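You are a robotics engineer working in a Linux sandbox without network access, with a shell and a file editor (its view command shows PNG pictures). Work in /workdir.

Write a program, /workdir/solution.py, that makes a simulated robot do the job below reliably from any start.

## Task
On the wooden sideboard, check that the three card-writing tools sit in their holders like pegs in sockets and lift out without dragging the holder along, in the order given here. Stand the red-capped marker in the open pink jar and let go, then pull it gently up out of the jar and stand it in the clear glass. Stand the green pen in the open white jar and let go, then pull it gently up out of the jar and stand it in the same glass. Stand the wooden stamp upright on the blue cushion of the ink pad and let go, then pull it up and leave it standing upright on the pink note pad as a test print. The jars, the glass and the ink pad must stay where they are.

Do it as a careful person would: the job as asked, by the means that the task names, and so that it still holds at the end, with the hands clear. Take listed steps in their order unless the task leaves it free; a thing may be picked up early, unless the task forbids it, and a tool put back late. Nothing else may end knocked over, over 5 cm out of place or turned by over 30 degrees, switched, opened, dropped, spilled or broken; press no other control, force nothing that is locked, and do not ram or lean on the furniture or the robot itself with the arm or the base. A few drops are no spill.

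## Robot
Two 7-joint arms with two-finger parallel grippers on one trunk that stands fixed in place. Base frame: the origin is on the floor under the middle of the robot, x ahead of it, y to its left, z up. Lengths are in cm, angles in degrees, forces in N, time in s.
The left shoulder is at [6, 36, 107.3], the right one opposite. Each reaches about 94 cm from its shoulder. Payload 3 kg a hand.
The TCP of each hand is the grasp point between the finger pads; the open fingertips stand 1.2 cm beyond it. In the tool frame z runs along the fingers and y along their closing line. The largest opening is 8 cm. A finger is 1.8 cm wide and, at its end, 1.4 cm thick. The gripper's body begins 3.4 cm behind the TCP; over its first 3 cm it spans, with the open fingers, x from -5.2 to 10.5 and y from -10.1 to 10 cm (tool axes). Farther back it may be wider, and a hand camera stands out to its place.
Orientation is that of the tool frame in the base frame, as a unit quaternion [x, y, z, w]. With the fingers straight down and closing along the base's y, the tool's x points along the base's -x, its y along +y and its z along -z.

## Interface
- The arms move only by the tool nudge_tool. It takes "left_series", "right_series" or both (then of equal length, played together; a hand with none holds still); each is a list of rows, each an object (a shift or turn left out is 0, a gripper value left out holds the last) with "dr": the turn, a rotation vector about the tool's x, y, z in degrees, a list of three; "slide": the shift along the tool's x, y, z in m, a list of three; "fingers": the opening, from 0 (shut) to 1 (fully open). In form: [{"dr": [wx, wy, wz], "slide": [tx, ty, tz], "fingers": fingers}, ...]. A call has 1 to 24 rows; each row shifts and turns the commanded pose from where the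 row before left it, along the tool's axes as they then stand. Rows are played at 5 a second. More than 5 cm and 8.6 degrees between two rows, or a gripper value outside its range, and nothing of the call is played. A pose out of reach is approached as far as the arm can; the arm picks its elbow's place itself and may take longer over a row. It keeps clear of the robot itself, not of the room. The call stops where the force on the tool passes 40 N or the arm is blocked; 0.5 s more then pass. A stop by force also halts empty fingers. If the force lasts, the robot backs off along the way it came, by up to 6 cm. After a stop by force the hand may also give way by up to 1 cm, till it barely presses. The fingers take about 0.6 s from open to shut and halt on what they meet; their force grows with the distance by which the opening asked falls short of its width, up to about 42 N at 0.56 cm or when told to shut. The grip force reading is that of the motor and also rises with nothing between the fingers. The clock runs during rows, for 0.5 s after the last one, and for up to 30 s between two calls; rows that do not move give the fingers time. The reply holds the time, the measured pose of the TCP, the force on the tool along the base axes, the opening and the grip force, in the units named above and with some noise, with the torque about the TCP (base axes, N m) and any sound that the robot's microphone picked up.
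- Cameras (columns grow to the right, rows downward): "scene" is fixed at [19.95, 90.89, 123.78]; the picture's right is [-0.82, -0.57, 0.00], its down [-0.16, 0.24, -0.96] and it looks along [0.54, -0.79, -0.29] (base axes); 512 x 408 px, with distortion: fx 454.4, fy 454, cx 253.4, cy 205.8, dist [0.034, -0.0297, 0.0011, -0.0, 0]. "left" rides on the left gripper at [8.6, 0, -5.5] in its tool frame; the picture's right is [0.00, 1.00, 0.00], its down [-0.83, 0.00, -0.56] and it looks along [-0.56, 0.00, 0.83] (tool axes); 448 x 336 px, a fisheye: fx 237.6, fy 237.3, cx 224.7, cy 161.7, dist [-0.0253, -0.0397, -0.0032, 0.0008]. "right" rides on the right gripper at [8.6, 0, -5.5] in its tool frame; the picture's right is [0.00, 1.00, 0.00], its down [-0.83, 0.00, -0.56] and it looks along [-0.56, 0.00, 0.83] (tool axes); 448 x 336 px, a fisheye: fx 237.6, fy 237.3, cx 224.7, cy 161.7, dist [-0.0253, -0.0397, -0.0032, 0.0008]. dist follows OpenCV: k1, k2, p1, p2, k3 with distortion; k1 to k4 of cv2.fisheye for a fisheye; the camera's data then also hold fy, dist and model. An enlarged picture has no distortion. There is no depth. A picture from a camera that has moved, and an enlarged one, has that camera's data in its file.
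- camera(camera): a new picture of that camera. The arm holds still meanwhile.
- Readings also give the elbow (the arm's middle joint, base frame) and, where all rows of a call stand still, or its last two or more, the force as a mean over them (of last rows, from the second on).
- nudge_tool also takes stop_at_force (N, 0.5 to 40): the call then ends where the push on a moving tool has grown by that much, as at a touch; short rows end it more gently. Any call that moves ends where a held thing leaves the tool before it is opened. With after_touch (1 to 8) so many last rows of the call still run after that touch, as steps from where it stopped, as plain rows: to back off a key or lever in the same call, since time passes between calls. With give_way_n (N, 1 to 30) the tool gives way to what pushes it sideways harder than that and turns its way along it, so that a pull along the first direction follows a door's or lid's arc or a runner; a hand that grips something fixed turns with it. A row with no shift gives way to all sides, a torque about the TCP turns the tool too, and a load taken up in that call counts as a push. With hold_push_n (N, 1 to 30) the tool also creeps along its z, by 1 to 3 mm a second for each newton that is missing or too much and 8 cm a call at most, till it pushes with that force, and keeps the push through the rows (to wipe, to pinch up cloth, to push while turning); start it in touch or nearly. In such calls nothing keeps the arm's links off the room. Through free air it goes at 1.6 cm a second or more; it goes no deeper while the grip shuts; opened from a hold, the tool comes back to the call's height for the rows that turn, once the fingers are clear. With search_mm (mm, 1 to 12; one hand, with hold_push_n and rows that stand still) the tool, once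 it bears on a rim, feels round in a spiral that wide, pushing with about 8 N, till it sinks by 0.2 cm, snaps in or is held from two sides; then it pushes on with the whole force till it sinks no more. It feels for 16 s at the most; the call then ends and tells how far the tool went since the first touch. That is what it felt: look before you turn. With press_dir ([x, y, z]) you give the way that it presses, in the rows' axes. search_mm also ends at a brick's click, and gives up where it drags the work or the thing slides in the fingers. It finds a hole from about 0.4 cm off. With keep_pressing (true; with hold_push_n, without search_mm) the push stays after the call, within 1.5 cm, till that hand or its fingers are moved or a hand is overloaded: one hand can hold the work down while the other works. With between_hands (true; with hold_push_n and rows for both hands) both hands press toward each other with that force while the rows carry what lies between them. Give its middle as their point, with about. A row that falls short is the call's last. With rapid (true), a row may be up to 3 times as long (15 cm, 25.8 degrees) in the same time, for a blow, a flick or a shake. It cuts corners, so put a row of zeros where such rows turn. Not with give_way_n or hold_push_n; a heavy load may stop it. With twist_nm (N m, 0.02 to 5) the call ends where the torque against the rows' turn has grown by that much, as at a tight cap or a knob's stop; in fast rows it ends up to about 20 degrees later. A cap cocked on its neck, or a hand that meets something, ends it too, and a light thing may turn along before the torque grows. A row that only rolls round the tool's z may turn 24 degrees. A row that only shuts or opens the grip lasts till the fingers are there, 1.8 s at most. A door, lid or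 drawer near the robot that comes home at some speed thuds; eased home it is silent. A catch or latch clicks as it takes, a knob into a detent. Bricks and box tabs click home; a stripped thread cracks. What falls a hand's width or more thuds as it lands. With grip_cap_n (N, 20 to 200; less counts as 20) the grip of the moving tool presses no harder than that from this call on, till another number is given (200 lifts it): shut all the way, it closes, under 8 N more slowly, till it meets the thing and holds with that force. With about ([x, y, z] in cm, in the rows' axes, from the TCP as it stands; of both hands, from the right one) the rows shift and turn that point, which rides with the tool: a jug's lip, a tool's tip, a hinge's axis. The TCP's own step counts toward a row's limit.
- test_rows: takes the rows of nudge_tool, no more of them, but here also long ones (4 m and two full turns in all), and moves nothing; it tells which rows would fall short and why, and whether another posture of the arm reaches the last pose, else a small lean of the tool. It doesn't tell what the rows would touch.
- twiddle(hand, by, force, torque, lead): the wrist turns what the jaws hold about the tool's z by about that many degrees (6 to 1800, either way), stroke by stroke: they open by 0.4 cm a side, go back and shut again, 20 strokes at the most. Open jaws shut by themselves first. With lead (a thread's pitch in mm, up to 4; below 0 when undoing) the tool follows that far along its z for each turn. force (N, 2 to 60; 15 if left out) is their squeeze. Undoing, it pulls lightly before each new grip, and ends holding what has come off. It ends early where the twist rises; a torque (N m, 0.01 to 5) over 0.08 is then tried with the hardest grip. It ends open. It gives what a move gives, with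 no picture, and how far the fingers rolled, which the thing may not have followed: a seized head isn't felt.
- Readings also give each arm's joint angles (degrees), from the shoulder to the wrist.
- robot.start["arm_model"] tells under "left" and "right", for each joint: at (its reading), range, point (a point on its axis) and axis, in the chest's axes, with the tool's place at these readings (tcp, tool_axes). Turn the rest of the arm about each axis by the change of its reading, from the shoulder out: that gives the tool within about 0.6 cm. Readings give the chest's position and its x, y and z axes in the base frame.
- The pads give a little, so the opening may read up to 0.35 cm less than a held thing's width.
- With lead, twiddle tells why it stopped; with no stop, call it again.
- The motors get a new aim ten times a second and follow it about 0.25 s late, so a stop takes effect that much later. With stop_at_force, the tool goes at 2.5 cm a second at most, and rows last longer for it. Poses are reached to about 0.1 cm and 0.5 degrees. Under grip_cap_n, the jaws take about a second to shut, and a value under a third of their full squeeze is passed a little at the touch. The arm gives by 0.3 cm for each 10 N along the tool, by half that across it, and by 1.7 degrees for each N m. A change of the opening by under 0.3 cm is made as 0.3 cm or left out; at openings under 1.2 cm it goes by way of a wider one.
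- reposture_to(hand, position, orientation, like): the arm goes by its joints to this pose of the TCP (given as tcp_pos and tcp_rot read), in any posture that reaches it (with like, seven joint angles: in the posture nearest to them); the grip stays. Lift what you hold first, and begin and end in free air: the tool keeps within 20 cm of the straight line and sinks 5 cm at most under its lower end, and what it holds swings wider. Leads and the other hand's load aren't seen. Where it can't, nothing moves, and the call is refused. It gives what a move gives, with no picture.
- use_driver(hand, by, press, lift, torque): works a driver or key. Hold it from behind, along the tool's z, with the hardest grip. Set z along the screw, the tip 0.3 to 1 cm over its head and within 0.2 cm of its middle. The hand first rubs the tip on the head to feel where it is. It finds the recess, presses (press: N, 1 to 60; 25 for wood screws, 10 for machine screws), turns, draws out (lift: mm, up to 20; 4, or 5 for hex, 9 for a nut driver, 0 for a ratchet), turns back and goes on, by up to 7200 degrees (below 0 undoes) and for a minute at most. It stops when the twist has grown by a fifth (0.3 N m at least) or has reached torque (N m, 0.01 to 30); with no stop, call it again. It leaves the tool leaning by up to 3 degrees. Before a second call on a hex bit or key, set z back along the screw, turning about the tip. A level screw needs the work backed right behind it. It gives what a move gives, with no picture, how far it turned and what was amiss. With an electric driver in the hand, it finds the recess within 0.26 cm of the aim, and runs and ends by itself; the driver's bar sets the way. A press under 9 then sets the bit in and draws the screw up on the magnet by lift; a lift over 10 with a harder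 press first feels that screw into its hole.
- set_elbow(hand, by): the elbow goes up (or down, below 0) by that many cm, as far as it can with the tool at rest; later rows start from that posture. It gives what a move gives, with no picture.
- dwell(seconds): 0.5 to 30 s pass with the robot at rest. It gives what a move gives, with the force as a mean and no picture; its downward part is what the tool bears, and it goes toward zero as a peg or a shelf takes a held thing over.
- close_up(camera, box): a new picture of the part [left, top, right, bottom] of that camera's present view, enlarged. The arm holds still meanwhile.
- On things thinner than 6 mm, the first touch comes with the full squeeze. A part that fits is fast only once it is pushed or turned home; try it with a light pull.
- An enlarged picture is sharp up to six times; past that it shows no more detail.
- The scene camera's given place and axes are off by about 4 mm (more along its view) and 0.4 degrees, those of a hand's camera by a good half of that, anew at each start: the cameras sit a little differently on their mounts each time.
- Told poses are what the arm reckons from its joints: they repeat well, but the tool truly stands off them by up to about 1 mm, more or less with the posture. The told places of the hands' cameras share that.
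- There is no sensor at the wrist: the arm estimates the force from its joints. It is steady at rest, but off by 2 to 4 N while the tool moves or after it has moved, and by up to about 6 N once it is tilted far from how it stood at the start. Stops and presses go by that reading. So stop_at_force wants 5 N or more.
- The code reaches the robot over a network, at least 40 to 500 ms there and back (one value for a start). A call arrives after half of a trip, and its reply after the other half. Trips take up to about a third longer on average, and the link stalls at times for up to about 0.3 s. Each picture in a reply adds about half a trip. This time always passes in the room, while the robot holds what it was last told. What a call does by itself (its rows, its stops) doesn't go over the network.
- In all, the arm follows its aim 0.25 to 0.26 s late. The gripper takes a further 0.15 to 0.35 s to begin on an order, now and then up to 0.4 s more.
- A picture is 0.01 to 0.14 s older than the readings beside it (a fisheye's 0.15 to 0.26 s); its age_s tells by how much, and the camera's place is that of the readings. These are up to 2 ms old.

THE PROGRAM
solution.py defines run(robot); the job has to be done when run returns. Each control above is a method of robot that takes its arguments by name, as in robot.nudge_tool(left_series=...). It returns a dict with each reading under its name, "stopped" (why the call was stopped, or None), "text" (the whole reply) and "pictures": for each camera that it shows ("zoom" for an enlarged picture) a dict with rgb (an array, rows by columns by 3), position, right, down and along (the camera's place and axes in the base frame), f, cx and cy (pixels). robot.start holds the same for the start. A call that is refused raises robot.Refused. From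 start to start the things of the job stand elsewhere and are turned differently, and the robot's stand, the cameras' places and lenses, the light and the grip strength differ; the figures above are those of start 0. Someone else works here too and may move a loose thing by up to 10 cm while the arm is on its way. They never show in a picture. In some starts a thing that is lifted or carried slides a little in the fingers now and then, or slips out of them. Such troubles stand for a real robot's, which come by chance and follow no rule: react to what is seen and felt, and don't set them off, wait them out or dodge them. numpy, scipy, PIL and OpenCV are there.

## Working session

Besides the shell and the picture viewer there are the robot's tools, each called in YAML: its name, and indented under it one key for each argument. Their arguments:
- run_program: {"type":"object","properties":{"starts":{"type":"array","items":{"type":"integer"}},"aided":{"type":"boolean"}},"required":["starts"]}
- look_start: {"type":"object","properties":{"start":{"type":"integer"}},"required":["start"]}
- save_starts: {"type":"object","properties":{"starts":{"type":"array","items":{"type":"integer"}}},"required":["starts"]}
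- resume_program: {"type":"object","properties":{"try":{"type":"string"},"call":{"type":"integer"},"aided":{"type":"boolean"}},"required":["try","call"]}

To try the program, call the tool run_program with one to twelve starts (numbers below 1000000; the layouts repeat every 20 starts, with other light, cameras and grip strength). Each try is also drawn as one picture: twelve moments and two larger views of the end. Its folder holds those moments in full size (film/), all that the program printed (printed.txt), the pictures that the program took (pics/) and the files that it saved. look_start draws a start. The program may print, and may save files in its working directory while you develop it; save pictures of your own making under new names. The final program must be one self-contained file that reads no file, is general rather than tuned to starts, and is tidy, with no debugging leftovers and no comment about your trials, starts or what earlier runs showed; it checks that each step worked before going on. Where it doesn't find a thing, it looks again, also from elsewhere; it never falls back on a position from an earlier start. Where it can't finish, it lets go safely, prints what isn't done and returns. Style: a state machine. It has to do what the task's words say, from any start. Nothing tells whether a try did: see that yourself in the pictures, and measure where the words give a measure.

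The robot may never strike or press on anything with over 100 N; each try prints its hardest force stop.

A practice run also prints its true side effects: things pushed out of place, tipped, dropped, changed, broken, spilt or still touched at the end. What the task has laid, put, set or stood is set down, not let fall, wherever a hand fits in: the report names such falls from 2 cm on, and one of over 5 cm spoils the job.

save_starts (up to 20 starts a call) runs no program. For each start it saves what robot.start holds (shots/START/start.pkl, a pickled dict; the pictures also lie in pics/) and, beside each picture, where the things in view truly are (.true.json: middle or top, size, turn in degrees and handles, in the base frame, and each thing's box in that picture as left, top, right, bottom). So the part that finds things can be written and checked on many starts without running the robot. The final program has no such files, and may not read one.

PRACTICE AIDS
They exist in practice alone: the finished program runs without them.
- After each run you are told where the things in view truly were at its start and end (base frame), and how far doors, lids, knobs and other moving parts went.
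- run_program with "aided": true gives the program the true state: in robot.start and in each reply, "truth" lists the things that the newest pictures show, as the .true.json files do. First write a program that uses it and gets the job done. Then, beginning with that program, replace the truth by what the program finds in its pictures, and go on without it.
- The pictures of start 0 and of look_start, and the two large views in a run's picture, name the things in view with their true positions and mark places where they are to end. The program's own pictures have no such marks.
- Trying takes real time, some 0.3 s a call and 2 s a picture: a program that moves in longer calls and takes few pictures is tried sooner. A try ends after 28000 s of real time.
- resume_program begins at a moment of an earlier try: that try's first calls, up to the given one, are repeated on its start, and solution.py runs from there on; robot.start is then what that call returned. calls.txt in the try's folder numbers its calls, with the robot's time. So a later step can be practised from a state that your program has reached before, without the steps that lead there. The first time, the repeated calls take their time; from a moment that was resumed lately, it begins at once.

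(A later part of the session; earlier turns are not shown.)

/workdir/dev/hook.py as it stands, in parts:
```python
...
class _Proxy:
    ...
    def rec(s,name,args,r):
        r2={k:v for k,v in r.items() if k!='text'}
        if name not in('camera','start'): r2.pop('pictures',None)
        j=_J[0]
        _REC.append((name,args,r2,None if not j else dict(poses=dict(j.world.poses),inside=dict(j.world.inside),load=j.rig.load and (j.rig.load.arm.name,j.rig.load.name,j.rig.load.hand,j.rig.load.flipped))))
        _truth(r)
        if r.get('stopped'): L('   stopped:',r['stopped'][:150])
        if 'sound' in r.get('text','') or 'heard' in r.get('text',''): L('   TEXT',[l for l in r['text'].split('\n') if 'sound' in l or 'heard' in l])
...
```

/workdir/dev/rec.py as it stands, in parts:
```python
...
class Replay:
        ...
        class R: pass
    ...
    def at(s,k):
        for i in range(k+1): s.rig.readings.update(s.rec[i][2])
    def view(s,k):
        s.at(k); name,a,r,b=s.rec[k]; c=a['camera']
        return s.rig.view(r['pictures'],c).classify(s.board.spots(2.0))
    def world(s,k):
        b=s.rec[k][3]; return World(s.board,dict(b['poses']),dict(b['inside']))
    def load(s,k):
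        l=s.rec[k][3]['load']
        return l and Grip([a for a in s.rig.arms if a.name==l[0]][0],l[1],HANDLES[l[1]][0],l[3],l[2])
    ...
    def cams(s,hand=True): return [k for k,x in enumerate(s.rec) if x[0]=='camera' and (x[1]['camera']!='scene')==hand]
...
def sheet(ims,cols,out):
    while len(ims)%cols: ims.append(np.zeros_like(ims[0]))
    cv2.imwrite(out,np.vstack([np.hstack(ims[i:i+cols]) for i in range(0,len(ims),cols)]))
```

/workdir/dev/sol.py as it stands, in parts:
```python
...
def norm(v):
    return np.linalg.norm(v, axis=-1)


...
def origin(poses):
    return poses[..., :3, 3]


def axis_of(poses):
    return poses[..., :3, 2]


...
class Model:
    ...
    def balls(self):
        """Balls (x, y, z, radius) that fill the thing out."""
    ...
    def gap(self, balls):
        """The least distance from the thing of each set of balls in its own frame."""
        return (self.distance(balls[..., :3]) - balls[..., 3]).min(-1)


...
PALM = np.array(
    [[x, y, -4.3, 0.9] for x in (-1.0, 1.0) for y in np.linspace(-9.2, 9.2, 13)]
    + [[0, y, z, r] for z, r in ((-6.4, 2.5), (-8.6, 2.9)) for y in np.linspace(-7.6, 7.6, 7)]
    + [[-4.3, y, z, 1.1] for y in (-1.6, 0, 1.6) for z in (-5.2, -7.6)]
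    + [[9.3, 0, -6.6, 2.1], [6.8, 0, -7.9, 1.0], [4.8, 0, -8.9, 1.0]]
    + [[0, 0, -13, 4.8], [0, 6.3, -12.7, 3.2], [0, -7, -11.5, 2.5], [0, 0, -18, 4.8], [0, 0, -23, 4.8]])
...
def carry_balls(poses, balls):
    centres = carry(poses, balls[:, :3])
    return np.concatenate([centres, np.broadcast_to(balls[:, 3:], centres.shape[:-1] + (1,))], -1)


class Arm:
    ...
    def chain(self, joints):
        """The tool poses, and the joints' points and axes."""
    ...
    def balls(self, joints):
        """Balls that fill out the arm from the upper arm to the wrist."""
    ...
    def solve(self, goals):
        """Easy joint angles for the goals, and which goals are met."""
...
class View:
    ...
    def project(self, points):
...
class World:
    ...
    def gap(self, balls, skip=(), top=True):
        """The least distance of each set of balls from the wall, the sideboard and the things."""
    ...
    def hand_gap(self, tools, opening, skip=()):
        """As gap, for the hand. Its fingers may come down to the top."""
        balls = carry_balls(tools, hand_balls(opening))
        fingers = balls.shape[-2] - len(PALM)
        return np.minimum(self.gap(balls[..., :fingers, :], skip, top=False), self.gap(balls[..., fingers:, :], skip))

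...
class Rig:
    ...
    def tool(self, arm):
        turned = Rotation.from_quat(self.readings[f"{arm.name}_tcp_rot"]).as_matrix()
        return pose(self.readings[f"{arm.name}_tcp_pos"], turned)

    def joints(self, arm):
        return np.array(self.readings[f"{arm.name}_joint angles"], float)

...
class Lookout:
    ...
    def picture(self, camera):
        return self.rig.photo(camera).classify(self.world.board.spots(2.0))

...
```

run_program:
  starts: [60,61,62,63,64,65,66,67,68,69,70,71]
  aided: true

```text
start 60: the program ran to its end; ended at 440 s after 224 calls; force stops 0; side effects: none; picture: runs/015_start60/film.png
truly, at the start (base frame, cm): marker pen middle [56.0, 34.7, 82.9], turned 101.0 degrees; empty salts jar middle [88.8, 19.4, 85.4], turned 93.0 degrees; water glass middle [92.8, 32.9, 86.6], turned -20.0 degrees; pen middle [67.7, 31.7, 82.5], turned 33.0 degrees; empty lotion jar middle [80.1, 50.7, 85.4], turned 22.0 degrees; rubber stamp middle [64.1, 16.4, 85.8], turned -149.0 degrees; ink pad top [75.1, -4.9, 83.4], turned -18.0 degrees; sticky notes middle [61.6, 3.8, 82.5], turned 100.0 degrees; ink pad middle [76.2, -1.5, 82.8], turned -18.0 degrees; narrow bubble mailer middle [75.4, -22.0, 82.3]
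truly, at the end (base frame, cm): marker pen middle [91.5, 33.2, 89.1], turned 153.0 degrees; empty salts jar middle [88.8, 19.4, 85.4], turned 93.0 degrees; water glass middle [92.8, 32.9, 86.6], turned -20.0 degrees; pen middle [94.2, 31.9, 89.1], turned 97.0 degrees; empty lotion jar middle [80.0, 50.7, 85.4], turned 22.0 degrees; rubber stamp middle [61.8, 3.9, 86.8], turned -170.0 degrees; ink pad top [75.1, -4.9, 83.4], turned -18.0 degrees; sticky notes middle [61.6, 3.8, 82.5], turned 100.0 degrees; ink pad middle [76.3, -1.5, 82.8], turned -18.0 degrees
truly, parts that move: top left sideboard drawer slides from 0 (shut) to 328 (open) mm: 0 at the start, 0 to 0 on the way, 0 at the end; middle left sideboard drawer slides from 0 (shut) to 328 (open) mm: 0 at the start, 0 to 0 on the way, 0 at the end
The marker stands in the pink jar.
grasp: the hand met something on its way to the marker
The marker lifted out, and the pink jar stayed in its place.
The marker stands in the glass.
The pen stands in the white jar.
The pen lifted out, and the white jar stayed in its place.
The pen stands in the glass.
The stamp stands on the ink pad.
The stamp lifted out, and the ink pad stayed in its place.
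The stamp stands on the note pad.

start 61: the program ran to its end; ended at 429 s after 210 calls; force stops 0; side effects: none; picture: runs/015_start61/film.png
truly, at the start (base frame, cm): marker pen middle [65.8, 32.5, 82.9], turned 68.0 degrees; empty salts jar middle [74.6, 37.5, 85.4], turned -151.0 degrees; water glass middle [91.3, 23.2, 86.6], turned -132.0 degrees; pen middle [65.2, 49.5, 82.5], turned 145.0 degrees; empty lotion jar middle [86.2, 49.0, 85.4], turned 136.0 degrees; rubber stamp middle [72.3, -2.0, 85.8], turned 176.0 degrees; ink pad top [77.2, 11.4, 83.4], turned 99.0 degrees; sticky notes middle [59.0, 17.9, 82.5], turned -86.0 degrees; ink pad middle [73.6, 10.8, 82.8], turned 99.0 degrees
truly, at the end (base frame, cm): marker pen middle [90.5, 24.0, 89.2], turned -32.0 degrees; empty salts jar middle [74.5, 37.4, 85.4], turned -150.0 degrees; water glass middle [91.3, 23.2, 86.6], turned -132.0 degrees; pen middle [89.6, 22.6, 89.1], turned 151.0 degrees; empty lotion jar middle [86.1, 49.0, 85.4], turned 137.0 degrees; rubber stamp middle [59.6, 18.2, 86.8], turned -177.0 degrees; ink pad top [77.2, 11.3, 83.4], turned 99.0 degrees; sticky notes middle [59.0, 17.9, 82.5], turned -86.0 degrees; ink pad middle [73.6, 10.8, 82.8], turned 99.0 degrees
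truly, parts that move: top left sideboard drawer slides from 0 (shut) to 328 (open) mm: 0 at the start, 0 to 0 on the way, 0 at the end; middle left sideboard drawer slides from 0 (shut) to 328 (open) mm: 0 at the start, 0 to 0 on the way, 0 at the end
The marker stands in the pink jar.
The marker lifted out, and the pink jar stayed in its place.
The marker stands in the glass.
The pen stands in the white jar.
The pen lifted out, and the white jar stayed in its place.
set_down: the left hand ended 0.6 cm and 1 degrees short (None)
The pen stands in the glass.
The stamp stands on the ink pad.
The stamp lifted out, and the ink pad stayed in its place.
The stamp stands on the note pad.

start 62: the program ran to its end; ended at 406 s after 199 calls; force stops 0; side effects: none; picture: runs/015_start62/film.png
truly, at the start (base frame, cm): marker pen middle [66.3, 30.3, 82.9], turned 13.0 degrees; empty salts jar middle [74.3, 21.6, 85.4], turned 104.0 degrees; water glass middle [92.6, 37.7, 86.6], turned 179.0 degrees; pen middle [65.5, 44.8, 82.5], turned -163.0 degrees; empty lotion jar middle [90.2, 49.2, 85.4], turned -50.0 degrees; rubber stamp middle [55.7, -6.2, 85.8], turned 172.0 degrees; ink pad top [88.6, 6.3, 83.4], turned 164.0 degrees; sticky notes middle [58.9, 15.8, 82.5], turned -54.0 degrees; ink pad middle [87.6, 2.8, 82.8], turned 164.0 degrees
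truly, at the end (base frame, cm): marker pen middle [91.5, 37.3, 89.2], turned 27.0 degrees; empty salts jar middle [74.1, 21.4, 85.4], turned 104.0 degrees; water glass middle [92.6, 37.7, 86.6], turned 179.0 degrees; pen middle [93.0, 37.6, 89.8], turned -48.0 degrees; empty lotion jar middle [90.3, 49.2, 85.4], turned -50.0 degrees; rubber stamp middle [59.0, 15.9, 86.8], turned -53.0 degrees; ink pad top [88.7, 6.3, 83.4], turned 164.0 degrees; sticky notes middle [58.9, 15.8, 82.5], turned -54.0 degrees; ink pad middle [87.7, 2.8, 82.8], turned 164.0 degrees
truly, parts that move: top left sideboard drawer slides from 0 (shut) to 328 (open) mm: 0 at the start, 0 to 0 on the way, 0 at the end; middle left sideboard drawer slides from 0 (shut) to 328 (open) mm: 0 at the start, 0 to 0 on the way, 0 at the end; sideboard door turns from 0 (shut) to 108 (open) degrees: 0 at the start, 0 to 0 on the way, 0 at the end
The marker stands in the pink jar.
The marker lifted out, and the pink jar stayed in its place.
The marker stands in the glass.
The pen stands in the white jar.
The pen lifted out, and the white jar stayed in its place.
The pen stands in the glass.
The stamp stands on the ink pad.
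The stamp lifted out, and the ink pad stayed in its place.
The stamp stands on the note pad.

start 63: the program ran to its end; ended at 388 s after 209 calls; force stops 0; side effects: none; picture: runs/015_start63/film.png
truly, at the start (base frame, cm): marker pen middle [64.3, 16.5, 82.9], turned 105.0 degrees; empty salts jar middle [76.3, 14.0, 85.4], turned 16.0 degrees; water glass middle [75.7, 29.6, 86.6], turned 51.0 degrees; pen middle [59.7, 35.9, 82.5], turned -131.0 degrees; empty lotion jar middle [79.9, 41.5, 85.4], turned 49.0 degrees; rubber stamp middle [55.8, -25.1, 85.8], turned -12.0 degrees; ink pad top [83.3, 0.0, 83.4], turned -77.0 degrees; sticky notes middle [67.0, -0.1, 82.5], turned 148.0 degrees; ink pad middle [86.8, 0.8, 82.8], turned -77.0 degrees; narrow bubble mailer middle [75.4, -22.0, 82.3]
truly, at the end (base frame, cm): marker pen middle [76.7, 29.1, 89.2], turned -28.0 degrees; empty salts jar middle [76.1, 13.9, 85.4], turned 17.0 degrees; water glass middle [75.7, 29.6, 86.6], turned 51.0 degrees; pen middle [74.4, 30.9, 89.1], turned -98.0 degrees; empty lotion jar middle [79.7, 41.5, 85.4], turned 50.0 degrees; rubber stamp middle [67.2, -0.2, 86.8], turned -35.0 degrees; ink pad top [83.3, -0.1, 83.4], turned -77.0 degrees; sticky notes middle [67.0, -0.1, 82.5], turned 148.0 degrees; ink pad middle [86.8, 0.8, 82.8], turned -77.0 degrees
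truly, parts that move: top left sideboard drawer slides from 0 (shut) to 328 (open) mm: 0 at the start, 0 to 0 on the way, 0 at the end; middle left sideboard drawer slides from 0 (shut) to 328 (open) mm: 0 at the start, 0 to 0 on the way, 0 at the end; top middle sideboard drawer slides from 0 (shut) to 328 (open) mm: 0 at the start, 0 to 0 on the way, 0 at the end
The marker stands in the pink jar.
The marker lifted out, and the pink jar stayed in its place.
The marker stands in the glass.
The pen stands in the white jar.
The pen lifted out, and the white jar stayed in its place.
The pen stands in the glass.
The stamp stands on the ink pad.
The stamp lifted out, and the ink pad stayed in its place.
The stamp stands on the note pad.

start 64: the program ran to its end; ended at 461 s after 214 calls; force stops 0; side effects: none; picture: runs/015_start64/film.png
truly, at the start (base frame, cm): marker pen middle [56.4, 8.4, 82.9], turned 75.0 degrees; empty salts jar middle [77.4, 28.1, 85.4], turned -114.0 degrees; water glass middle [60.5, 24.8, 86.6], turned 5.0 degrees; pen middle [73.2, 45.0, 82.5], turned 16.0 degrees; empty lotion jar middle [82.5, 12.7, 85.4], turned -16.0 degrees; rubber stamp middle [55.5, -16.6, 85.8], turned -179.0 degrees; ink pad top [87.8, -6.1, 83.4], turned 15.0 degrees; sticky notes middle [62.2, -4.7, 82.5], turned -86.0 degrees; ink pad middle [86.9, -2.6, 82.8], turned 15.0 degrees
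truly, at the end (base frame, cm): marker pen middle [60.2, 23.5, 89.1], turned 88.0 degrees; empty salts jar middle [77.1, 28.0, 85.4], turned -113.0 degrees; water glass middle [60.5, 24.8, 86.6], turned 5.0 degrees; pen middle [61.3, 26.1, 89.0], turned -82.0 degrees; empty lotion jar middle [82.5, 12.7, 85.4], turned -15.0 degrees; rubber stamp middle [62.7, -5.0, 86.8], turned -173.0 degrees; ink pad top [87.9, -6.1, 83.4], turned 15.0 degrees; sticky notes middle [62.2, -4.7, 82.5], turned -86.0 degrees; ink pad middle [87.0, -2.6, 82.8], turned 15.0 degrees
truly, parts that move: top left sideboard drawer slides from 0 (shut) to 328 (open) mm: 0 at the start, 0 to 0 on the way, 0 at the end; sideboard door turns from 0 (shut) to 108 (open) degrees: 0 at the start, 0 to 0 on the way, 0 at the end
The marker stands in the pink jar.
The marker lifted out, and the pink jar stayed in its place.
The marker stands in the glass.
The pen stands in the white jar.
The pen lifted out, and the white jar stayed in its place.
The pen stands in the glass.
The stamp stands on the ink pad.
The stamp lifted out, and the ink pad stayed in its place.
The stamp stands on the note pad.

start 65: the program ran to its end; ended at 395 s after 215 calls; force stops 0; side effects: none; picture: runs/015_start65/film.png
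truly, at the start (base frame, cm): marker pen middle [64.6, 15.3, 82.9], turned 107.0 degrees; empty salts jar middle [93.6, 9.3, 85.4], turned -95.0 degrees; water glass middle [76.9, 41.8, 86.6], turned -16.0 degrees; pen middle [56.6, 20.1, 82.5], turned -74.0 degrees; empty lotion jar middle [79.6, 20.3, 85.4], turned 109.0 degrees; rubber stamp middle [67.6, -12.6, 85.8], turned -65.0 degrees; ink pad top [82.3, 5.5, 83.4], turned -180.0 degrees; sticky notes middle [60.7, -0.5, 82.5], turned 143.0 degrees; ink pad middle [82.3, 1.9, 82.8], turned -180.0 degrees; narrow bubble mailer middle [75.4, -27.0, 82.3]
truly, at the end (base frame, cm): marker pen middle [77.2, 40.6, 89.2], turned -54.0 degrees; empty salts jar middle [93.6, 9.3, 85.4], turned -95.0 degrees; water glass middle [76.9, 41.8, 86.6], turned -16.0 degrees; pen middle [77.9, 42.9, 89.0], turned -90.0 degrees; empty lotion jar middle [79.5, 20.1, 85.4], turned 109.0 degrees; rubber stamp middle [61.3, -1.1, 86.8], turned 52.0 degrees; ink pad top [82.5, 5.6, 83.4], turned -180.0 degrees; sticky notes middle [60.7, -0.5, 82.5], turned 143.0 degrees; ink pad middle [82.5, 2.0, 82.8], turned -180.0 degrees
truly, parts that move: top left sideboard drawer slides from 0 (shut) to 328 (open) mm: 0 at the start, 0 to 0 on the way, 0 at the end
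The marker stands in the pink jar.
lift: the left hand ended 5.1 cm and 0 degrees short (stopped in row 15 (left hand): the held thing left the tool; the commanded pose is now the measured one)
The marker lifted out, and the pink jar stayed in its place.
The marker stands in the glass.
The pen stands in the white jar.
The pen lifted out, and the white jar stayed in its place.
The pen stands in the glass.
The stamp stands on the ink pad.
The stamp lifted out, and the ink pad stayed in its place.
The stamp stands on the note pad.

start 66: the program ran to its end; ended at 416 s after 202 calls; force stops 0; side effects: none; picture: runs/015_start66/film.png
truly, at the start (base frame, cm): marker pen middle [60.2, 33.1, 82.9], turned -75.0 degrees; empty salts jar middle [94.3, 36.5, 85.4], turned -58.0 degrees; water glass middle [91.7, 17.5, 86.6], turned 166.0 degrees; pen middle [74.1, 47.1, 82.5], turned 139.0 degrees; empty lotion jar middle [87.3, 27.1, 85.4], turned 6.0 degrees; rubber stamp middle [77.3, -9.9, 85.8], turned 103.0 degrees; ink pad top [90.1, 0.0, 83.4], turned -80.0 degrees; sticky notes middle [73.4, 15.2, 82.5], turned 135.0 degrees; ink pad middle [93.7, 0.6, 82.8], turned -80.0 degrees; narrow bubble mailer middle [80.4, -27.0, 82.3]
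truly, at the end (base frame, cm): marker pen middle [92.7, 16.5, 89.2], turned -69.0 degrees; empty salts jar middle [94.5, 36.3, 85.4], turned -58.0 degrees; water glass middle [91.7, 17.5, 86.6], turned 166.0 degrees; pen middle [91.4, 18.9, 89.0], turned -121.0 degrees; empty lotion jar middle [87.4, 27.0, 85.4], turned 6.0 degrees; rubber stamp middle [73.6, 14.9, 86.8], turned 39.0 degrees; ink pad top [90.1, -0.1, 83.4], turned -80.0 degrees; sticky notes middle [73.4, 15.2, 82.5], turned 135.0 degrees; ink pad middle [93.7, 0.5, 82.8], turned -80.0 degrees
truly, parts that move: top left sideboard drawer slides from 0 (shut) to 328 (open) mm: 0 at the start, 0 to 0 on the way, 0 at the end; middle left sideboard drawer slides from 0 (shut) to 328 (open) mm: 0 at the start, 0 to 0 on the way, 0 at the end
The marker stands in the pink jar.
The marker lifted out, and the pink jar stayed in its place.
The marker stands in the glass.
The pen stands in the white jar.
The pen lifted out, and the white jar stayed in its place.
The pen stands in the glass.
The stamp stands on the ink pad.
The stamp lifted out, and the ink pad stayed in its place.
The stamp stands on the note pad.

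start 67: the program ran to its end; ended at 466 s after 232 calls; force stops 0; side effects: none; picture: runs/015_start67/film.png
truly, at the start (base frame, cm): marker pen middle [57.6, 12.9, 82.9], turned 96.0 degrees; empty salts jar middle [65.0, 12.9, 85.4], turned -18.0 degrees; water glass middle [85.4, 39.3, 86.6], turned 55.0 degrees; pen middle [56.6, 41.6, 82.5], turned -84.0 degrees; empty lotion jar middle [70.9, 43.7, 85.4], turned 99.0 degrees; rubber stamp middle [56.2, -35.8, 85.8], turned -8.0 degrees; ink pad top [78.8, -1.6, 83.4], turned 76.0 degrees; sticky notes middle [56.5, -9.1, 82.5], turned -107.0 degrees; ink pad middle [75.3, -0.7, 82.8], turned 76.0 degrees; narrow bubble mailer middle [75.4, -27.0, 82.3]
truly, at the end (base frame, cm): marker pen middle [85.6, 38.2, 89.2], turned -65.0 degrees; empty salts jar middle [64.7, 12.9, 85.4], turned -18.0 degrees; water glass middle [85.4, 39.3, 86.6], turned 55.0 degrees; pen middle [87.2, 38.8, 89.0], turned 114.0 degrees; empty lotion jar middle [70.8, 43.5, 85.4], turned 100.0 degrees; rubber stamp middle [56.6, -9.3, 86.8], turned -107.0 degrees; ink pad top [78.8, -1.7, 83.4], turned 76.0 degrees; sticky notes middle [56.5, -9.1, 82.5], turned -107.0 degrees; ink pad middle [75.3, -0.8, 82.8], turned 76.0 degrees
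truly, parts that move: top left sideboard drawer slides from 0 (shut) to 328 (open) mm: 0 at the start, 0 to 0 on the way, 0 at the end; middle left sideboard drawer slides from 0 (shut) to 328 (open) mm: 0 at the start, 0 to 0 on the way, 0 at the end; top middle sideboard drawer slides from 0 (shut) to 328 (open) mm: 0 at the start, 0 to 0 on the way, 0 at the end
let_go: the left hand ended 0.6 cm and 0 degrees short (stopped in row 14 (left hand): the force on the tool changed by as much as was asked; the commanded pose now lies on the row's line, as far along as the tool got)
The marker stands in the pink jar.
The marker lifted out, and the pink jar stayed in its place.
The marker stands in the glass.
The pen stands in the white jar.
The pen lifted out, and the white jar stayed in its place.
The pen stands in the glass.
The stamp stands on the ink pad.
The stamp lifted out, and the ink pad stayed in its place.
The stamp stands on the note pad.

start 68: the program ran to its end; ended at 384 s after 204 calls; force stops 0; side effects: none; picture: runs/015_start68/film.png
truly, at the start (base frame, cm): marker pen middle [54.4, 28.7, 82.9], turned 92.0 degrees; empty salts jar middle [83.0, 48.3, 85.4], turned -5.0 degrees; water glass middle [87.8, 21.1, 86.6], turned 96.0 degrees; pen middle [59.5, 43.5, 82.5], turned 32.0 degrees; empty lotion jar middle [76.8, 35.5, 85.4], turned -5.0 degrees; rubber stamp middle [57.2, 3.2, 85.8], turned 122.0 degrees; ink pad top [78.5, -4.4, 83.4], turned -46.0 degrees; sticky notes middle [76.1, 24.1, 82.5], turned -103.0 degrees; ink pad middle [81.1, -1.9, 82.8], turned -46.0 degrees
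truly, at the end (base frame, cm): marker pen middle [88.0, 19.9, 89.2], turned -87.0 degrees; empty salts jar middle [82.9, 48.2, 85.4], turned -4.0 degrees; water glass middle [87.8, 21.1, 86.6], turned 96.0 degrees; pen middle [88.0, 23.0, 89.1], turned -147.0 degrees; empty lotion jar middle [76.7, 35.5, 85.4], turned -5.0 degrees; rubber stamp middle [76.0, 24.0, 86.8], turned 162.0 degrees; ink pad top [78.5, -4.5, 83.4], turned -46.0 degrees; sticky notes middle [76.1, 24.1, 82.5], turned -103.0 degrees; ink pad middle [81.1, -1.9, 82.8], turned -46.0 degrees
truly, parts that move: top left sideboard drawer slides from 0 (shut) to 328 (open) mm: 0 at the start, 0 to 0 on the way, 0 at the end
The marker stands in the pink jar.
The marker lifted out, and the pink jar stayed in its place.
The marker stands in the glass.
The pen stands in the white jar.
The pen lifted out, and the white jar stayed in its place.
The pen stands in the glass.
The stamp stands on the ink pad.
The stamp lifted out, and the ink pad stayed in its place.
The stamp stands on the note pad.

start 69: the program ran to its end; ended at 392 s after 197 calls; force stops 0; side effects: none; picture: runs/015_start69/film.png
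truly, at the start (base frame, cm): marker pen middle [57.7, 29.9, 82.9], turned -118.0 degrees; empty salts jar middle [66.4, 25.8, 85.4], turned -174.0 degrees; water glass middle [82.6, 26.3, 86.6], turned 79.0 degrees; pen middle [79.6, 52.7, 82.5], turned -51.0 degrees; empty lotion jar middle [66.8, 44.4, 85.4], turned -120.0 degrees; rubber stamp middle [77.2, -6.0, 85.8], turned 15.0 degrees; ink pad top [83.0, 12.3, 83.4], turned -121.0 degrees; sticky notes middle [60.3, 4.4, 82.5], turned -162.0 degrees; ink pad middle [86.1, 10.4, 82.8], turned -121.0 degrees; narrow bubble mailer middle [75.4, -22.0, 82.3]
truly, at the end (base frame, cm): marker pen middle [83.5, 27.2, 89.1], turned 60.0 degrees; empty salts jar middle [66.4, 25.8, 85.4], turned -174.0 degrees; water glass middle [82.6, 26.3, 86.6], turned 79.0 degrees; pen middle [82.0, 24.5, 89.2], turned 125.0 degrees; empty lotion jar middle [66.6, 44.4, 85.4], turned -120.0 degrees; rubber stamp middle [60.0, 4.5, 86.8], turned 18.0 degrees; ink pad top [82.9, 12.3, 83.4], turned -121.0 degrees; sticky notes middle [60.3, 4.4, 82.5], turned -162.0 degrees; ink pad middle [86.0, 10.4, 82.8], turned -121.0 degrees
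truly, parts that move: top left sideboard drawer slides from 0 (shut) to 328 (open) mm: 0 at the start, 0 to 0 on the way, 0 at the end
The marker stands in the pink jar.
The marker lifted out, and the pink jar stayed in its place.
The marker stands in the glass.
The pen stands in the white jar.
The pen lifted out, and the white jar stayed in its place.
The pen stands in the glass.
The stamp stands on the ink pad.
The stamp lifted out, and the ink pad stayed in its place.
The stamp stands on the note pad.

start 70: the program ran to its end; ended at 417 s after 207 calls; force stops 0; side effects: none; picture: runs/015_start70/film.png
truly, at the start (base frame, cm): marker pen middle [31.5, 50.5, 82.9], turned -37.0 degrees; empty salts jar middle [38.6, 55.7, 85.4], turned -36.0 degrees; water glass middle [34.6, 92.1, 86.6], turned 83.0 degrees; pen middle [21.8, 82.2, 82.5], turned 141.0 degrees; empty lotion jar middle [42.4, 80.2, 85.4], turned 139.0 degrees; rubber stamp middle [49.3, 46.0, 85.8], turned -155.0 degrees; ink pad top [61.4, 48.2, 83.4], turned -51.0 degrees; sticky notes middle [39.7, 41.1, 82.5], turned 42.0 degrees; ink pad middle [64.2, 50.5, 82.8], turned -51.0 degrees
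truly, at the end (base frame, cm): marker pen middle [33.6, 91.2, 89.2], turned -168.0 degrees; empty salts jar middle [38.6, 55.7, 85.4], turned -36.0 degrees; water glass middle [34.6, 92.1, 86.6], turned 83.0 degrees; pen middle [36.0, 92.3, 88.9], turned 155.0 degrees; empty lotion jar middle [42.5, 80.2, 85.4], turned 139.0 degrees; rubber stamp middle [39.9, 41.4, 86.8], turned -49.0 degrees; ink pad top [61.5, 48.1, 83.4], turned -50.0 degrees; sticky notes middle [39.8, 41.1, 82.5], turned 42.0 degrees; ink pad middle [64.2, 50.4, 82.8], turned -50.0 degrees
truly, parts that move: top left sideboard drawer slides from 0 (shut) to 328 (open) mm: 0 at the start, 0 to 0 on the way, 0 at the end
The marker stands in the pink jar.
The marker lifted out, and the pink jar stayed in its place.
The marker stands in the glass.
The pen stands in the white jar.
The pen lifted out, and the white jar stayed in its place.
The pen stands in the glass.
The stamp stands on the ink pad.
The stamp lifted out, and the ink pad stayed in its place.
The stamp stands on the note pad.

start 71: the program ran to its end; ended at 423 s after 199 calls; force stops 0; side effects: none; picture: runs/015_start71/film.png
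truly, at the start (base frame, cm): marker pen middle [56.3, 35.0, 82.9], turned 109.0 degrees; empty salts jar middle [82.9, 40.7, 85.4], turned -28.0 degrees; water glass middle [92.6, 21.1, 86.6], turned 47.0 degrees; pen middle [75.5, 47.0, 82.5], turned 178.0 degrees; empty lotion jar middle [62.7, 48.0, 85.4], turned 132.0 degrees; rubber stamp middle [58.0, -9.4, 85.8], turned 42.0 degrees; ink pad top [76.1, 4.3, 83.4], turned -19.0 degrees; sticky notes middle [62.4, 16.8, 82.5], turned -40.0 degrees; ink pad middle [77.3, 7.7, 82.8], turned -19.0 degrees
truly, at the end (base frame, cm): marker pen middle [91.5, 20.7, 89.2], turned 24.0 degrees; empty salts jar middle [83.1, 40.9, 85.4], turned -28.0 degrees; water glass middle [92.6, 21.1, 86.6], turned 47.0 degrees; pen middle [94.6, 21.5, 89.2], turned 65.0 degrees; empty lotion jar middle [62.6, 48.1, 85.4], turned 133.0 degrees; rubber stamp middle [62.2, 16.9, 86.8], turned -129.0 degrees; ink pad top [76.1, 4.3, 83.4], turned -19.0 degrees; sticky notes middle [62.4, 16.8, 82.5], turned -40.0 degrees; ink pad middle [77.3, 7.7, 82.8], turned -19.0 degrees
truly, parts that move: top left sideboard drawer slides from 0 (shut) to 328 (open) mm: 0 at the start, 0 to 0 on the way, 0 at the end; middle left sideboard drawer slides from 0 (shut) to 328 (open) mm: 0 at the start, 0 to 0 on the way, 0 at the end; sideboard door turns from 0 (shut) to 108 (open) degrees: 0 at the start, 0 to 0 on the way, 0 at the end
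The marker stands in the pink jar.
The marker lifted out, and the pink jar stayed in its place.
The marker stands in the glass.
The pen stands in the white jar.
The pen lifted out, and the white jar stayed in its place.
The pen stands in the glass.
The stamp stands on the ink pad.
The stamp lifted out, and the ink pad stayed in its place.
The stamp stands on the note pad.
```

```bash
cd /workdir; cat dev/inc; for r in 60 61 67; do echo == $r; dev/inc 015_start$r 7 6 | cut -c1-170; done; echo; grep -n -A22 "CARRY ('pen', 'glass')" runs/015_start62/log.txt | cut -c1-150 | head -40
```

```text
#!/bin/sh
# inc run before after : log round each setback
grep -v "note \(glass\|pink\|white\|ink\|note\).*blur [0-9]" /workdir/runs/$1/log.txt | sed 's/stopped in row/row/; s/; the commanded.*//; s/ in None//; s/  */ /g; s/ cpu.*//' | cut -c1-165 | grep -B${2:-8} -A${3:-8} "SETBACK"
== 60
 91.0 c40 measured glass True
 91.0 c40 pick left s4.7 b45 w 1.8 cost 0.2 open 5.0 flip 0
 91.0 c40 APPROACH ('marker', 'glass')
 98.9 c45 note marker in pink jar score 1.09 seen 3.0 blur 20 err [ 0.1 -0.1 -0.2] yaw -176/-175 slope 73/97
 98.9 c45 GRASP ('marker', 'glass')
 103.2 c47 TRUTH stamp moved 0.5 [64.1 16.4 85.8] -> [64.6 16.4 86. ] yaw -149.0 -148.0 tilt 4
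 103.2 c47 stopped: row 8 (left hand): the arm was blocked (forearm on something outside)
 105.3 c47 !!! SETBACK GRASP the hand met something on its way to the marker
 105.3 c47 RECOVER ('marker', 'glass')
 105.3 c48 TRUTH stamp moved 0.3 [64.6 16.4 86. ] -> [64.4 16.4 85.8] yaw -148.0 -148.0 tilt 0
 109.2 c48 CHOOSE ('marker', 'glass')
 113.8 c52 note glass score 0.86 seen 1.0 blur inf err [ 0.1 -0.2 0. ]
 113.8 c52 measured glass True
 116.3 c54 note marker in pink jar score 1.04 seen 1.0 blur inf err [ 0.1 0.1 -0.1] yaw -171/-175 slope 73/97
== 61
 233.6 c105 LIFT ('pen', 'glass')
 240.3 c107 INSPECT ('pen', 'glass')
 240.3 c109 in hand w 0.87 s4.8 b25 err [ 0. 0.3 -0.5] yaw kept
 240.3 c109 CARRY ('pen', 'glass')
 246.3 c114 in hand w 0.87 s4.8 b25 err [ 0. 0.3 -0.3] yaw | NEW s4.6 b21 err [-0.4 0.4 -0.2] yaw
 246.3 c114 place 0.1 glass SET_DOWN
 246.3 c114 SET_DOWN ('pen', 'glass')
 250.5 c116 !!! SETBACK SET_DOWN the left hand ended 0.6 cm and 1 degrees short (None)
 250.5 c116 RECOVER ('pen', 'glass')
 251.6 c119 in hand w 0.87 s4.6 b21 err [-0.6 0.4 -0.4] yaw kept
 251.6 c119 CARRY ('pen', 'glass')
 257.8 c123 note glass score 0.93 seen 0.6 blur inf err [-0.2 -0. 0. ]
 257.8 c123 measured glass True
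 263.8 c128 in hand w 0.87 s4.6 b21 err [-0.4 0.5 -0.5] yaw kept
== 67
 67.8 c28 place 2.0 None SET_DOWN
 67.8 c28 SET_DOWN ('marker', 'pink jar')
 74.1 c31 stopped: row 14 (left hand): the force on the tool changed by as much as was asked
 79.3 c34 seated err [-0.2 -0.2 -0.2] yaw 172/172 slope 0/7 vs seat [ 0. 0. -0.1] [81.9, 84.1]
 79.3 c34 LET_GO ('marker', 'pink jar')
 82.0 c35 note marker score 0.00 seen 0.0 blur inf err [-0.2 -0.1 -0.1] yaw 172/172 slope 0/0
 82.0 c36 stopped: row 14 (left hand): the force on the tool changed by as much as was asked
 86.1 c36 !!! SETBACK LET_GO the left hand ended 0.6 cm and 0 degrees short (row 14 (left hand): the force on the tool changed by as much as was asked
 86.1 c36 RECOVER ('marker', 'pink jar')
 86.1 c36 CHOOSE ('marker', 'pink jar')
 88.3 c38 note marker score 1.23 seen 1.0 blur 38 err [-0. 0. 0.] yaw 171/172 slope 0/0
 88.3 c38 note pink jar score 0.96 seen 1.0 blur inf err [0. 0.1 0. ]
 88.3 c38 measured pink jar True
 91.3 c40 note marker score 1.24 seen 1.0 blur inf err [-0.1 -0. 0. ] yaw 172/172 slope 0/0

134: 239.1 c115 CARRY ('pen', 'glass') cpu 40
135- 245.9 c120     in hand w 0.92 s4.8 b25 err [0.1 0.  0.2] yaw -4 kept
136- 245.9 c120      note glass in None score 0.87 seen 0.6 blur 28 err [0.5 0.1 0. ]
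137- 245.9 c120    place 0.7 glass SET_DOWN
138- 245.9 c120 SET_DOWN ('pen', 'glass') cpu 41
139- 256.0 c124    stopped: stopped in row 11 (left hand): the force on the tool changed by as much as was asked; the commanded pose now lies on the r
140- 260.6 c127    seated err [-0.   0.1  0.2] yaw -69/-37 slope -88/90 vs seat [0.  0.1 0.3] [83.3, 97.5]
141- 260.6 c127 LET_GO ('pen', 'glass') cpu 41
142- 263.4 c128      note pen in glass score 0.00 seen 0.0 blur inf err [ 1.  -1.2  0.8] yaw -69/-48 slope -88/91
143- 267.4 c129 CHECK ('pen', 'glass') cpu 41
144- 269.1 c131      note pen in glass score 1.08 seen 1.0 blur inf err [ 0.1  0.1 -0.1] yaw -41/-48 slope -64/91
145- 273.5 c133      note pen in glass score 1.10 seen 2.0 blur inf err [-0.1  0.2  0. ] yaw -38/-48 slope -66/91
146- 273.5 c133      note pen in glass score 1.09 seen 2.0 blur 34 err [-0.1  0.1 -0. ] yaw -43/-48 slope -65/91
147- 273.5 c133     measured pen True
148- 273.5 c133 CHOOSE ('pen', 'glass') cpu 44
149- 277.3 c135      note ink pad in None score 0.77 seen 1.0 blur inf err [-0.5 -0.3  0. ] dyaw 0
150- 277.3 c135      note ink pad in None score 0.77 seen 1.0 blur 34 err [-0.5 -0.3  0. ] dyaw 0
151- 277.3 c135     measured ink pad True
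152- 282.9 c138      note stamp in None score 0.96 seen 1.0 blur inf err [-0.2  0.   0. ] dyaw 0 tilt 0/0
153- 282.9 c138      note stamp in None score 0.96 seen 1.0 blur 34 err [-0.2  0.   0. ] dyaw 0 tilt 0/0
154- 282.9 c138     measured stamp True
155- 282.9 c138    pick left s5.7 b25 w 2.8 cost 0.2 open 6.0 flip 0
156- 282.9 c138 APPROACH ('stamp', 'ink pad') cpu 47
```

View /workdir/runs/015_start62/film.png

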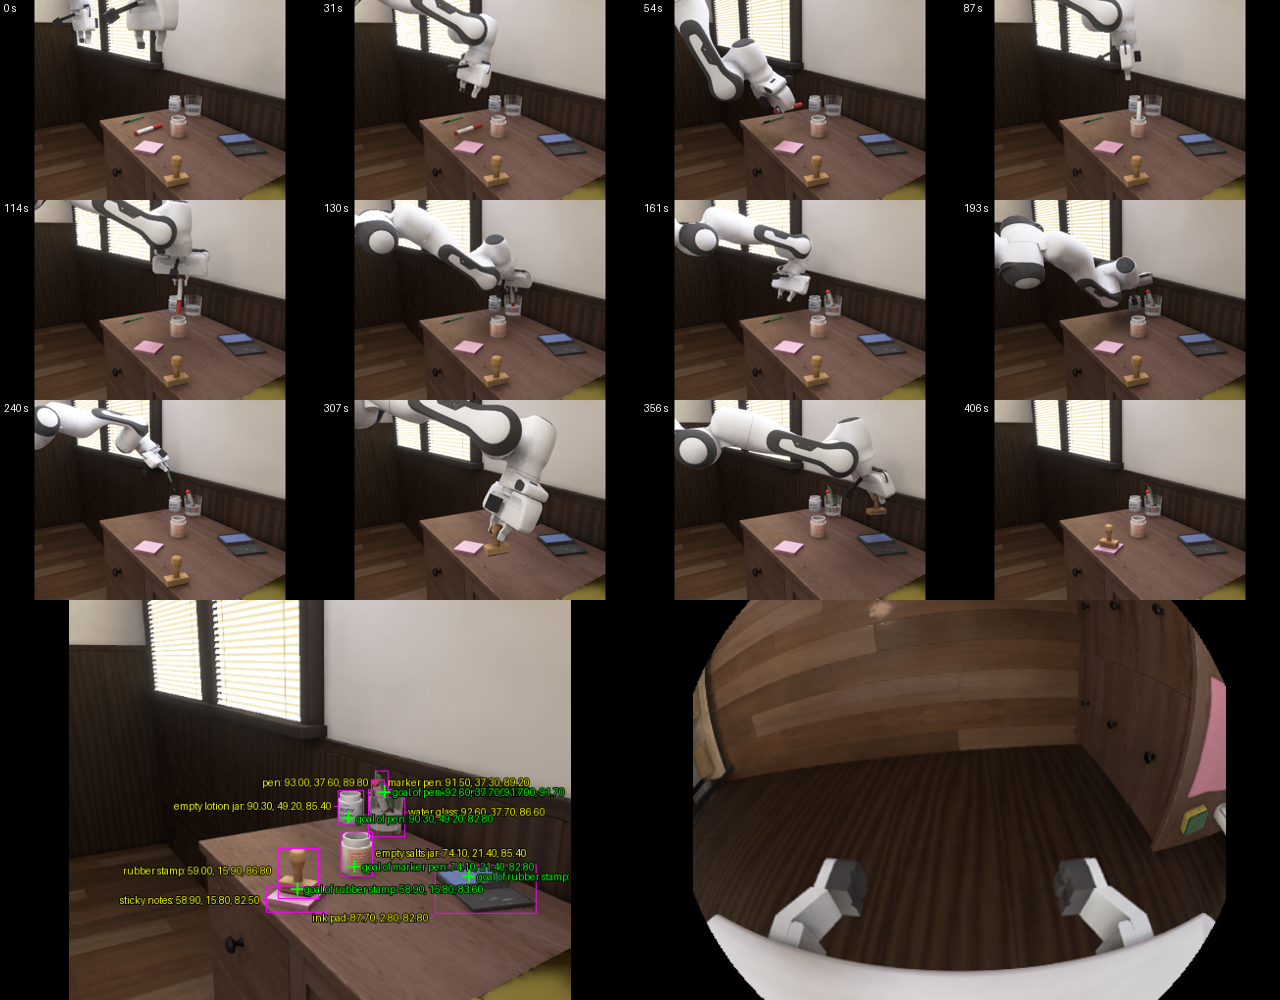

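```bash
cd /workdir/dev; cat > q2.py <<'EOF'
from rec import *
run=sys.argv[1]; R=Replay(run)
for k in range(int(sys.argv[2]),int(sys.argv[3])):
    R.at(k); w=R.world(k); arm=R.rig.arms[0]; q=R.rig.joints(arm)
    b=arm.balls(q); g=[w.gap(x[None]) for x in b]
    t=R.rig.tool(arm); qs,m=arm.solve(t[None])
    print(k,R.rec[k][0],q,origin(t).round(1),axis_of(t).round(2),'gap %.1f ball %d'%(min(g),np.argmin(g)),'hand %.1f'%w.hand_gap(t,5,['marker']),'easy',qs[0].round(), 'F',R.rig.readings['left_wrist_force'],R.rig.readings['left_elbow'])
k=int(sys.argv[4]); R.at(k); print(arm.balls(R.rig.joints(arm)).round(1)); print({n:origin(p).round(1) for n,p in R.world(k).poses.items()}); print(arm.chain(R.rig.joints(arm))[1].round(1))
EOF
export OMP_NUM_THREADS=1; python3 q2.py 015_start60 42 49 47; ls ../runs/015_start60 ../runs/015_start60/film; grep -n '^4[5-8]\|^ *4[5-8]' ../runs/015_start60/calls.txt | cut -c1-200
```

```text
42 reposture_to [  7.3  41.  -11.8  69.8  -0.6  41.9   8.8] [ 89.1  38.6 106.4] [ 0.47  0.14 -0.87] gap 22.0 ball 7 hand 7.2 easy [ 3. 41. -6. 70. -6. 42. 11.] F [0.2, -0.1, -1.1] [32.81, 34.3, 125.79]
43 reposture_to [ 44.1  45.7 -48.   93.8  -2.3   1.9  41.8] [ 87.   28.1 105. ] [ 0.8   0.26 -0.55] gap 23.6 ball 7 hand 9.5 easy [ 41.  43. -45.  93. -18.   3.  54.] F [2.4, -0.2, -0.9] [29.29, 21.99, 125.41]
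44 reposture_to [ 63.5  53.7 -58.7 106.    3.5  -9.5  51.3] [81.1 18.4 99.8] [ 0.86  0.19 -0.48] gap 17.4 ball 7 hand 5.6 easy [ 63.  54. -61. 106. -11.  -9.  65.] F [2.6, 1.5, 0.2] [24.82, 14.09, 122.61]
45 camera [ 63.5  53.7 -58.7 106.    3.5  -9.5  51.3] [81.1 18.4 99.8] [ 0.86  0.19 -0.48] gap 17.4 ball 7 hand 5.6 easy [ 63.  54. -61. 106. -11.  -9.  65.] F [2.6, 1.5, 0.2] [24.82, 14.09, 122.61]
46 nudge_tool [ 55.6  60.  -53.7  97.2   4.4  -9.4  52.5] [84.4 19.  95.5] [ 0.85  0.19 -0.48] gap 6.2 ball 7 hand 5.7 easy [ 56.  60. -55.  97.  -6.  -9.  62.] F [0.5, 0.5, -0.5] [28.29, 15.17, 118.89]
47 nudge_tool [ 53.6  61.9 -52.9  93.8   4.9  -9.4  52.9] [85.6 19.  95.1] [ 0.86  0.19 -0.47] gap 5.5 ball 7 hand 5.0 easy [ 54.  62. -54.  94.  -4.  -9.  62.] F [1.1, -0.9, -1.0] [29.2, 15.59, 117.8]
48 nudge_tool [ 64.3  51.8 -58.9 106.5   4.4  -8.9  49.9] [ 80.9  18.  101.2] [ 0.86  0.18 -0.48] gap 18.5 ball 7 hand 6.5 easy [ 64.  51. -61. 106. -12.  -9.  65.] F [1.3, 0.5, -1.8] [24.31, 14.31, 123.51]
[[ 14.3  24.8 114.7   7. ]
 [ 22.5  13.6 122.2   6.5]
 [ 30.1  18.4 120.4   6.5]
 [ 28.4  12.7 115.1   6.5]
 [ 46.7  14.6 112.1   5.6]
 [ 41.3  12.6 116.1   5.6]
 [ 35.8  10.6 120.    5.6]
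 [ 63.7  21.1  99.8   5.2]
 [ 64.6  23.9 102.4   5. ]
 [ 65.4  26.8 105.1   5. ]
 [ 59.9  24.4 108.7   4. ]
 [ 54.1  21.3 111.6   4.2]]
{'pink jar': array([88.7, 19.3, 82. ]), 'white jar': array([79.9, 50.6, 82. ]), 'glass': array([92.8, 32.7, 82. ]), 'ink pad': array([75.3, -4.6, 82. ]), 'note pad': array([61.5,  3.6, 82. ]), 'pen': array([67.4, 31.8, 82.5]), 'stamp': array([64.1, 16.1, 82. ]), 'marker': array([87.3, 19.5, 88.9])}
[[  6.   36.  107.3]
 [  6.   36.  107.3]
 [ 22.5  13.6 122.2]
 [ 29.2  15.6 117.8]
 [ 63.7  21.1  99.8]
 [ 63.7  21.1  99.8]
 [ 77.   17.1  99.8]]
../runs/015_start60:
calls.txt
film
film.png
log.txt
pics
printed.txt
rec.pkl
solution.py

../runs/015_start60/film:
00_0s.png
01_33s.png
02_61s.png
03_87s.png
04_113s.png
05_154s.png
06_185s.png
07_243s.png
08_288s.png
09_345s.png
10_406s.png
11_440s.png
45:45 99.0 s camera
46:46 103.2 s nudge_tool
47:47 105.3 s nudge_tool
48:48 109.2 s nudge_tool
```

```bash
cd /workdir; ls runs/015_start60/pics | head -60 | tr '\n' ' '; python3 - <<'EOF'
import pickle
r=pickle.load(open('runs/015_start60/rec.pkl','rb'))
for k in (46,47): print({a:b for a,b in r[k][2].items() if a not in('truth',)}); print(len(r[k][1]['left_series']), r[k][1]['left_series'][0])
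print([t for t in r[47][2]['truth'] if 'stamp' in t['name']])
EOF
```

```text
000_left.json 000_left.png 000_right.json 000_right.png 000_scene.json 000_scene.png 007_left.json 007_left.png 009_left.json 009_left.png 012_left.json 012_left.png 016_left.json 016_left.png 020_left.json 020_left.png 027_left.json 027_left.png 028_scene.json 028_scene.png 033_left.json 033_left.png 034_scene.json 034_scene.png 039_left.json 039_left.png 040_scene.json 040_scene.png 046_left.json 046_left.png 049_left.json 049_left.png 051_left.json 051_left.png 058_left.json 058_left.png 067_left.json 067_left.png 069_left.json 069_left.png 072_left.json 072_left.png 079_left.json 079_left.png 087_left.json 087_left.png 088_scene.json 088_scene.png 092_left.json 092_left.png 093_scene.json 093_scene.png 098_left.json 098_left.png 099_scene.json 099_scene.png 107_left.json 107_left.png 109_left.json 109_left.png {'stopped': None, 'clock': 103.2, 'left_tcp_pos': [84.38, 19.03, 95.47], 'left_tcp_rot': [-0.119, 0.853, 0.042, 0.506], 'left_wrist_force': [0.5, 0.5, -0.5], 'left_ft_torque': [-0.01, -0.21, -0.03], 'left_grip_width': 5.02, 'left_gripper_force': 0.1, 'left_joint angles': [55.6, 60.0, -53.7, 97.2, 4.4, -9.4, 52.5], 'left_elbow': [28.29, 15.17, 118.89], 'right_tcp_pos': [21.36, -69.3, 118.69], 'right_tcp_rot': [0.539, 0.843, 0.0, -0.002], 'right_wrist_force': [0.5, 1.6, -2.1], 'right_ft_torque': [-0.14, 0.07, 0.15], 'right_grip_width': 8.0, 'right_gripper_force': 0.1, 'right_joint angles': [-63.0, -34.9, -1.7, 134.8, -1.1, 80.3, 1.1], 'right_elbow': [0.69, -25.99, 137.9], "left joints allow a turn about the tool's z of": [330.0, -130.0], 'chest position': [0.0, -0.01, 107.29], 'chest axes': [[1.0, 0.0, 0.0], [0.0, 1.0, 0.0], [0.0, 0.0, 1.0]]}
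7 {'slide': [-1.6614605041809228e-06, 0.00016295939531254966, 0.0008479396843336672], 'dr': [0.4123270141919918, 0.5058576455649957, -0.5508090656775568]}
{'stopped': 'stopped in row 8 (left hand): the arm was blocked (forearm on something outside); the commanded pose is now the measured one', 'clock': 105.3, 'left_tcp_pos': [85.6, 18.96, 95.12], 'left_tcp_rot': [-0.12, 0.85, 0.037, 0.512], 'left_wrist_force': [1.1, -0.9, -1.0], 'left_ft_torque': [-0.01, -0.27, -0.12], 'left_grip_width': 5.02, 'left_gripper_force': 0.1, 'left_joint angles': [53.6, 61.9, -52.9, 93.8, 4.9, -9.4, 52.9], 'left_elbow': [29.2, 15.59, 117.8], 'right_tcp_pos': [21.36, -69.32, 118.68], 'right_tcp_rot': [0.539, 0.843, 0.0, -0.002], 'right_wrist_force': [0.6, 0.7, -1.9], 'right_ft_torque': [0.0, 0.09, 0.04], 'right_grip_width': 8.0, 'right_gripper_force': 0.1, 'right_joint angles': [-63.0, -34.9, -1.7, 134.8, -1.1, 80.3, 1.1], 'right_elbow': [0.69, -25.99, 137.9], "left joints allow a turn about the tool's z of": [330.0, -120.0], 'the left forearm leant on something, up to 47 N': '', 'chest position': [-0.01, -0.03, 107.29], 'chest axes': [[1.0, 0.0001, 0.0002], [-0.0001, 1.0, 0.0002], [-0.0002, -0.0002, 1.0]], 'hardest press of base, trunk or arm so far': '46 N', 'stops so far': 1, 'stopped in row 8 (left hand)': 'the arm was blocked (forearm on something outside); the commanded pose is now the measured one'}
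9 {'slide': [0.001237511302481522, 0.00011232225170504151, 0.0025792204594584332], 'dr': [0.03764111817515336, -0.0061630677224872475, -0.014256436621433402]}
[{'name': 'rubber stamp', 'centre': [64.6, 16.4, 86.0], 'size': [6.2, 2.9, 7.7], 'yaw': -148.0, 'tilt': 4, 'foot_top_z': [81.9, 90.1]}]
```

```bash
cd /workdir/dev; cat > q3.py <<'EOF'
from rec import *
ims=[]
for run,ks in eval(sys.argv[1]):
    R=Replay(run)
    sc=[k for k in R.cams(False)]
    for i in ks:
        k=sc[i]; v=R.view(k); im=cv2.resize(v.rgb.astype(np.uint8)[...,::-1],None,fx=1.25,fy=1.25,interpolation=cv2.INTER_CUBIC).copy()
        for arm in R.rig.arms:
            b=arm.balls(R.rig.joints(arm)); h=carry_balls(R.rig.tool(arm),PALM[-5:])
            for j,x in enumerate(np.vstack([b,h])):
                p=v.project(x[:3])*1.25; d=norm(x[:3]-v.eye)
                if p[0]>-1000: cv2.circle(im,(int(p[0]),int(p[1])),int(1.25*v.picture['f']*x[3]/d),(0,255,0) if j<8 else (0,0,255) if j<12 else (255,128,0),1)
        ims.append(im)
sheet(ims,2,'/workdir/dev/t.png')
EOF
export OMP_NUM_THREADS=1; python3 q3.py "[('015_start60',[1,3,7,9])]"
```

```text
(no output)
```

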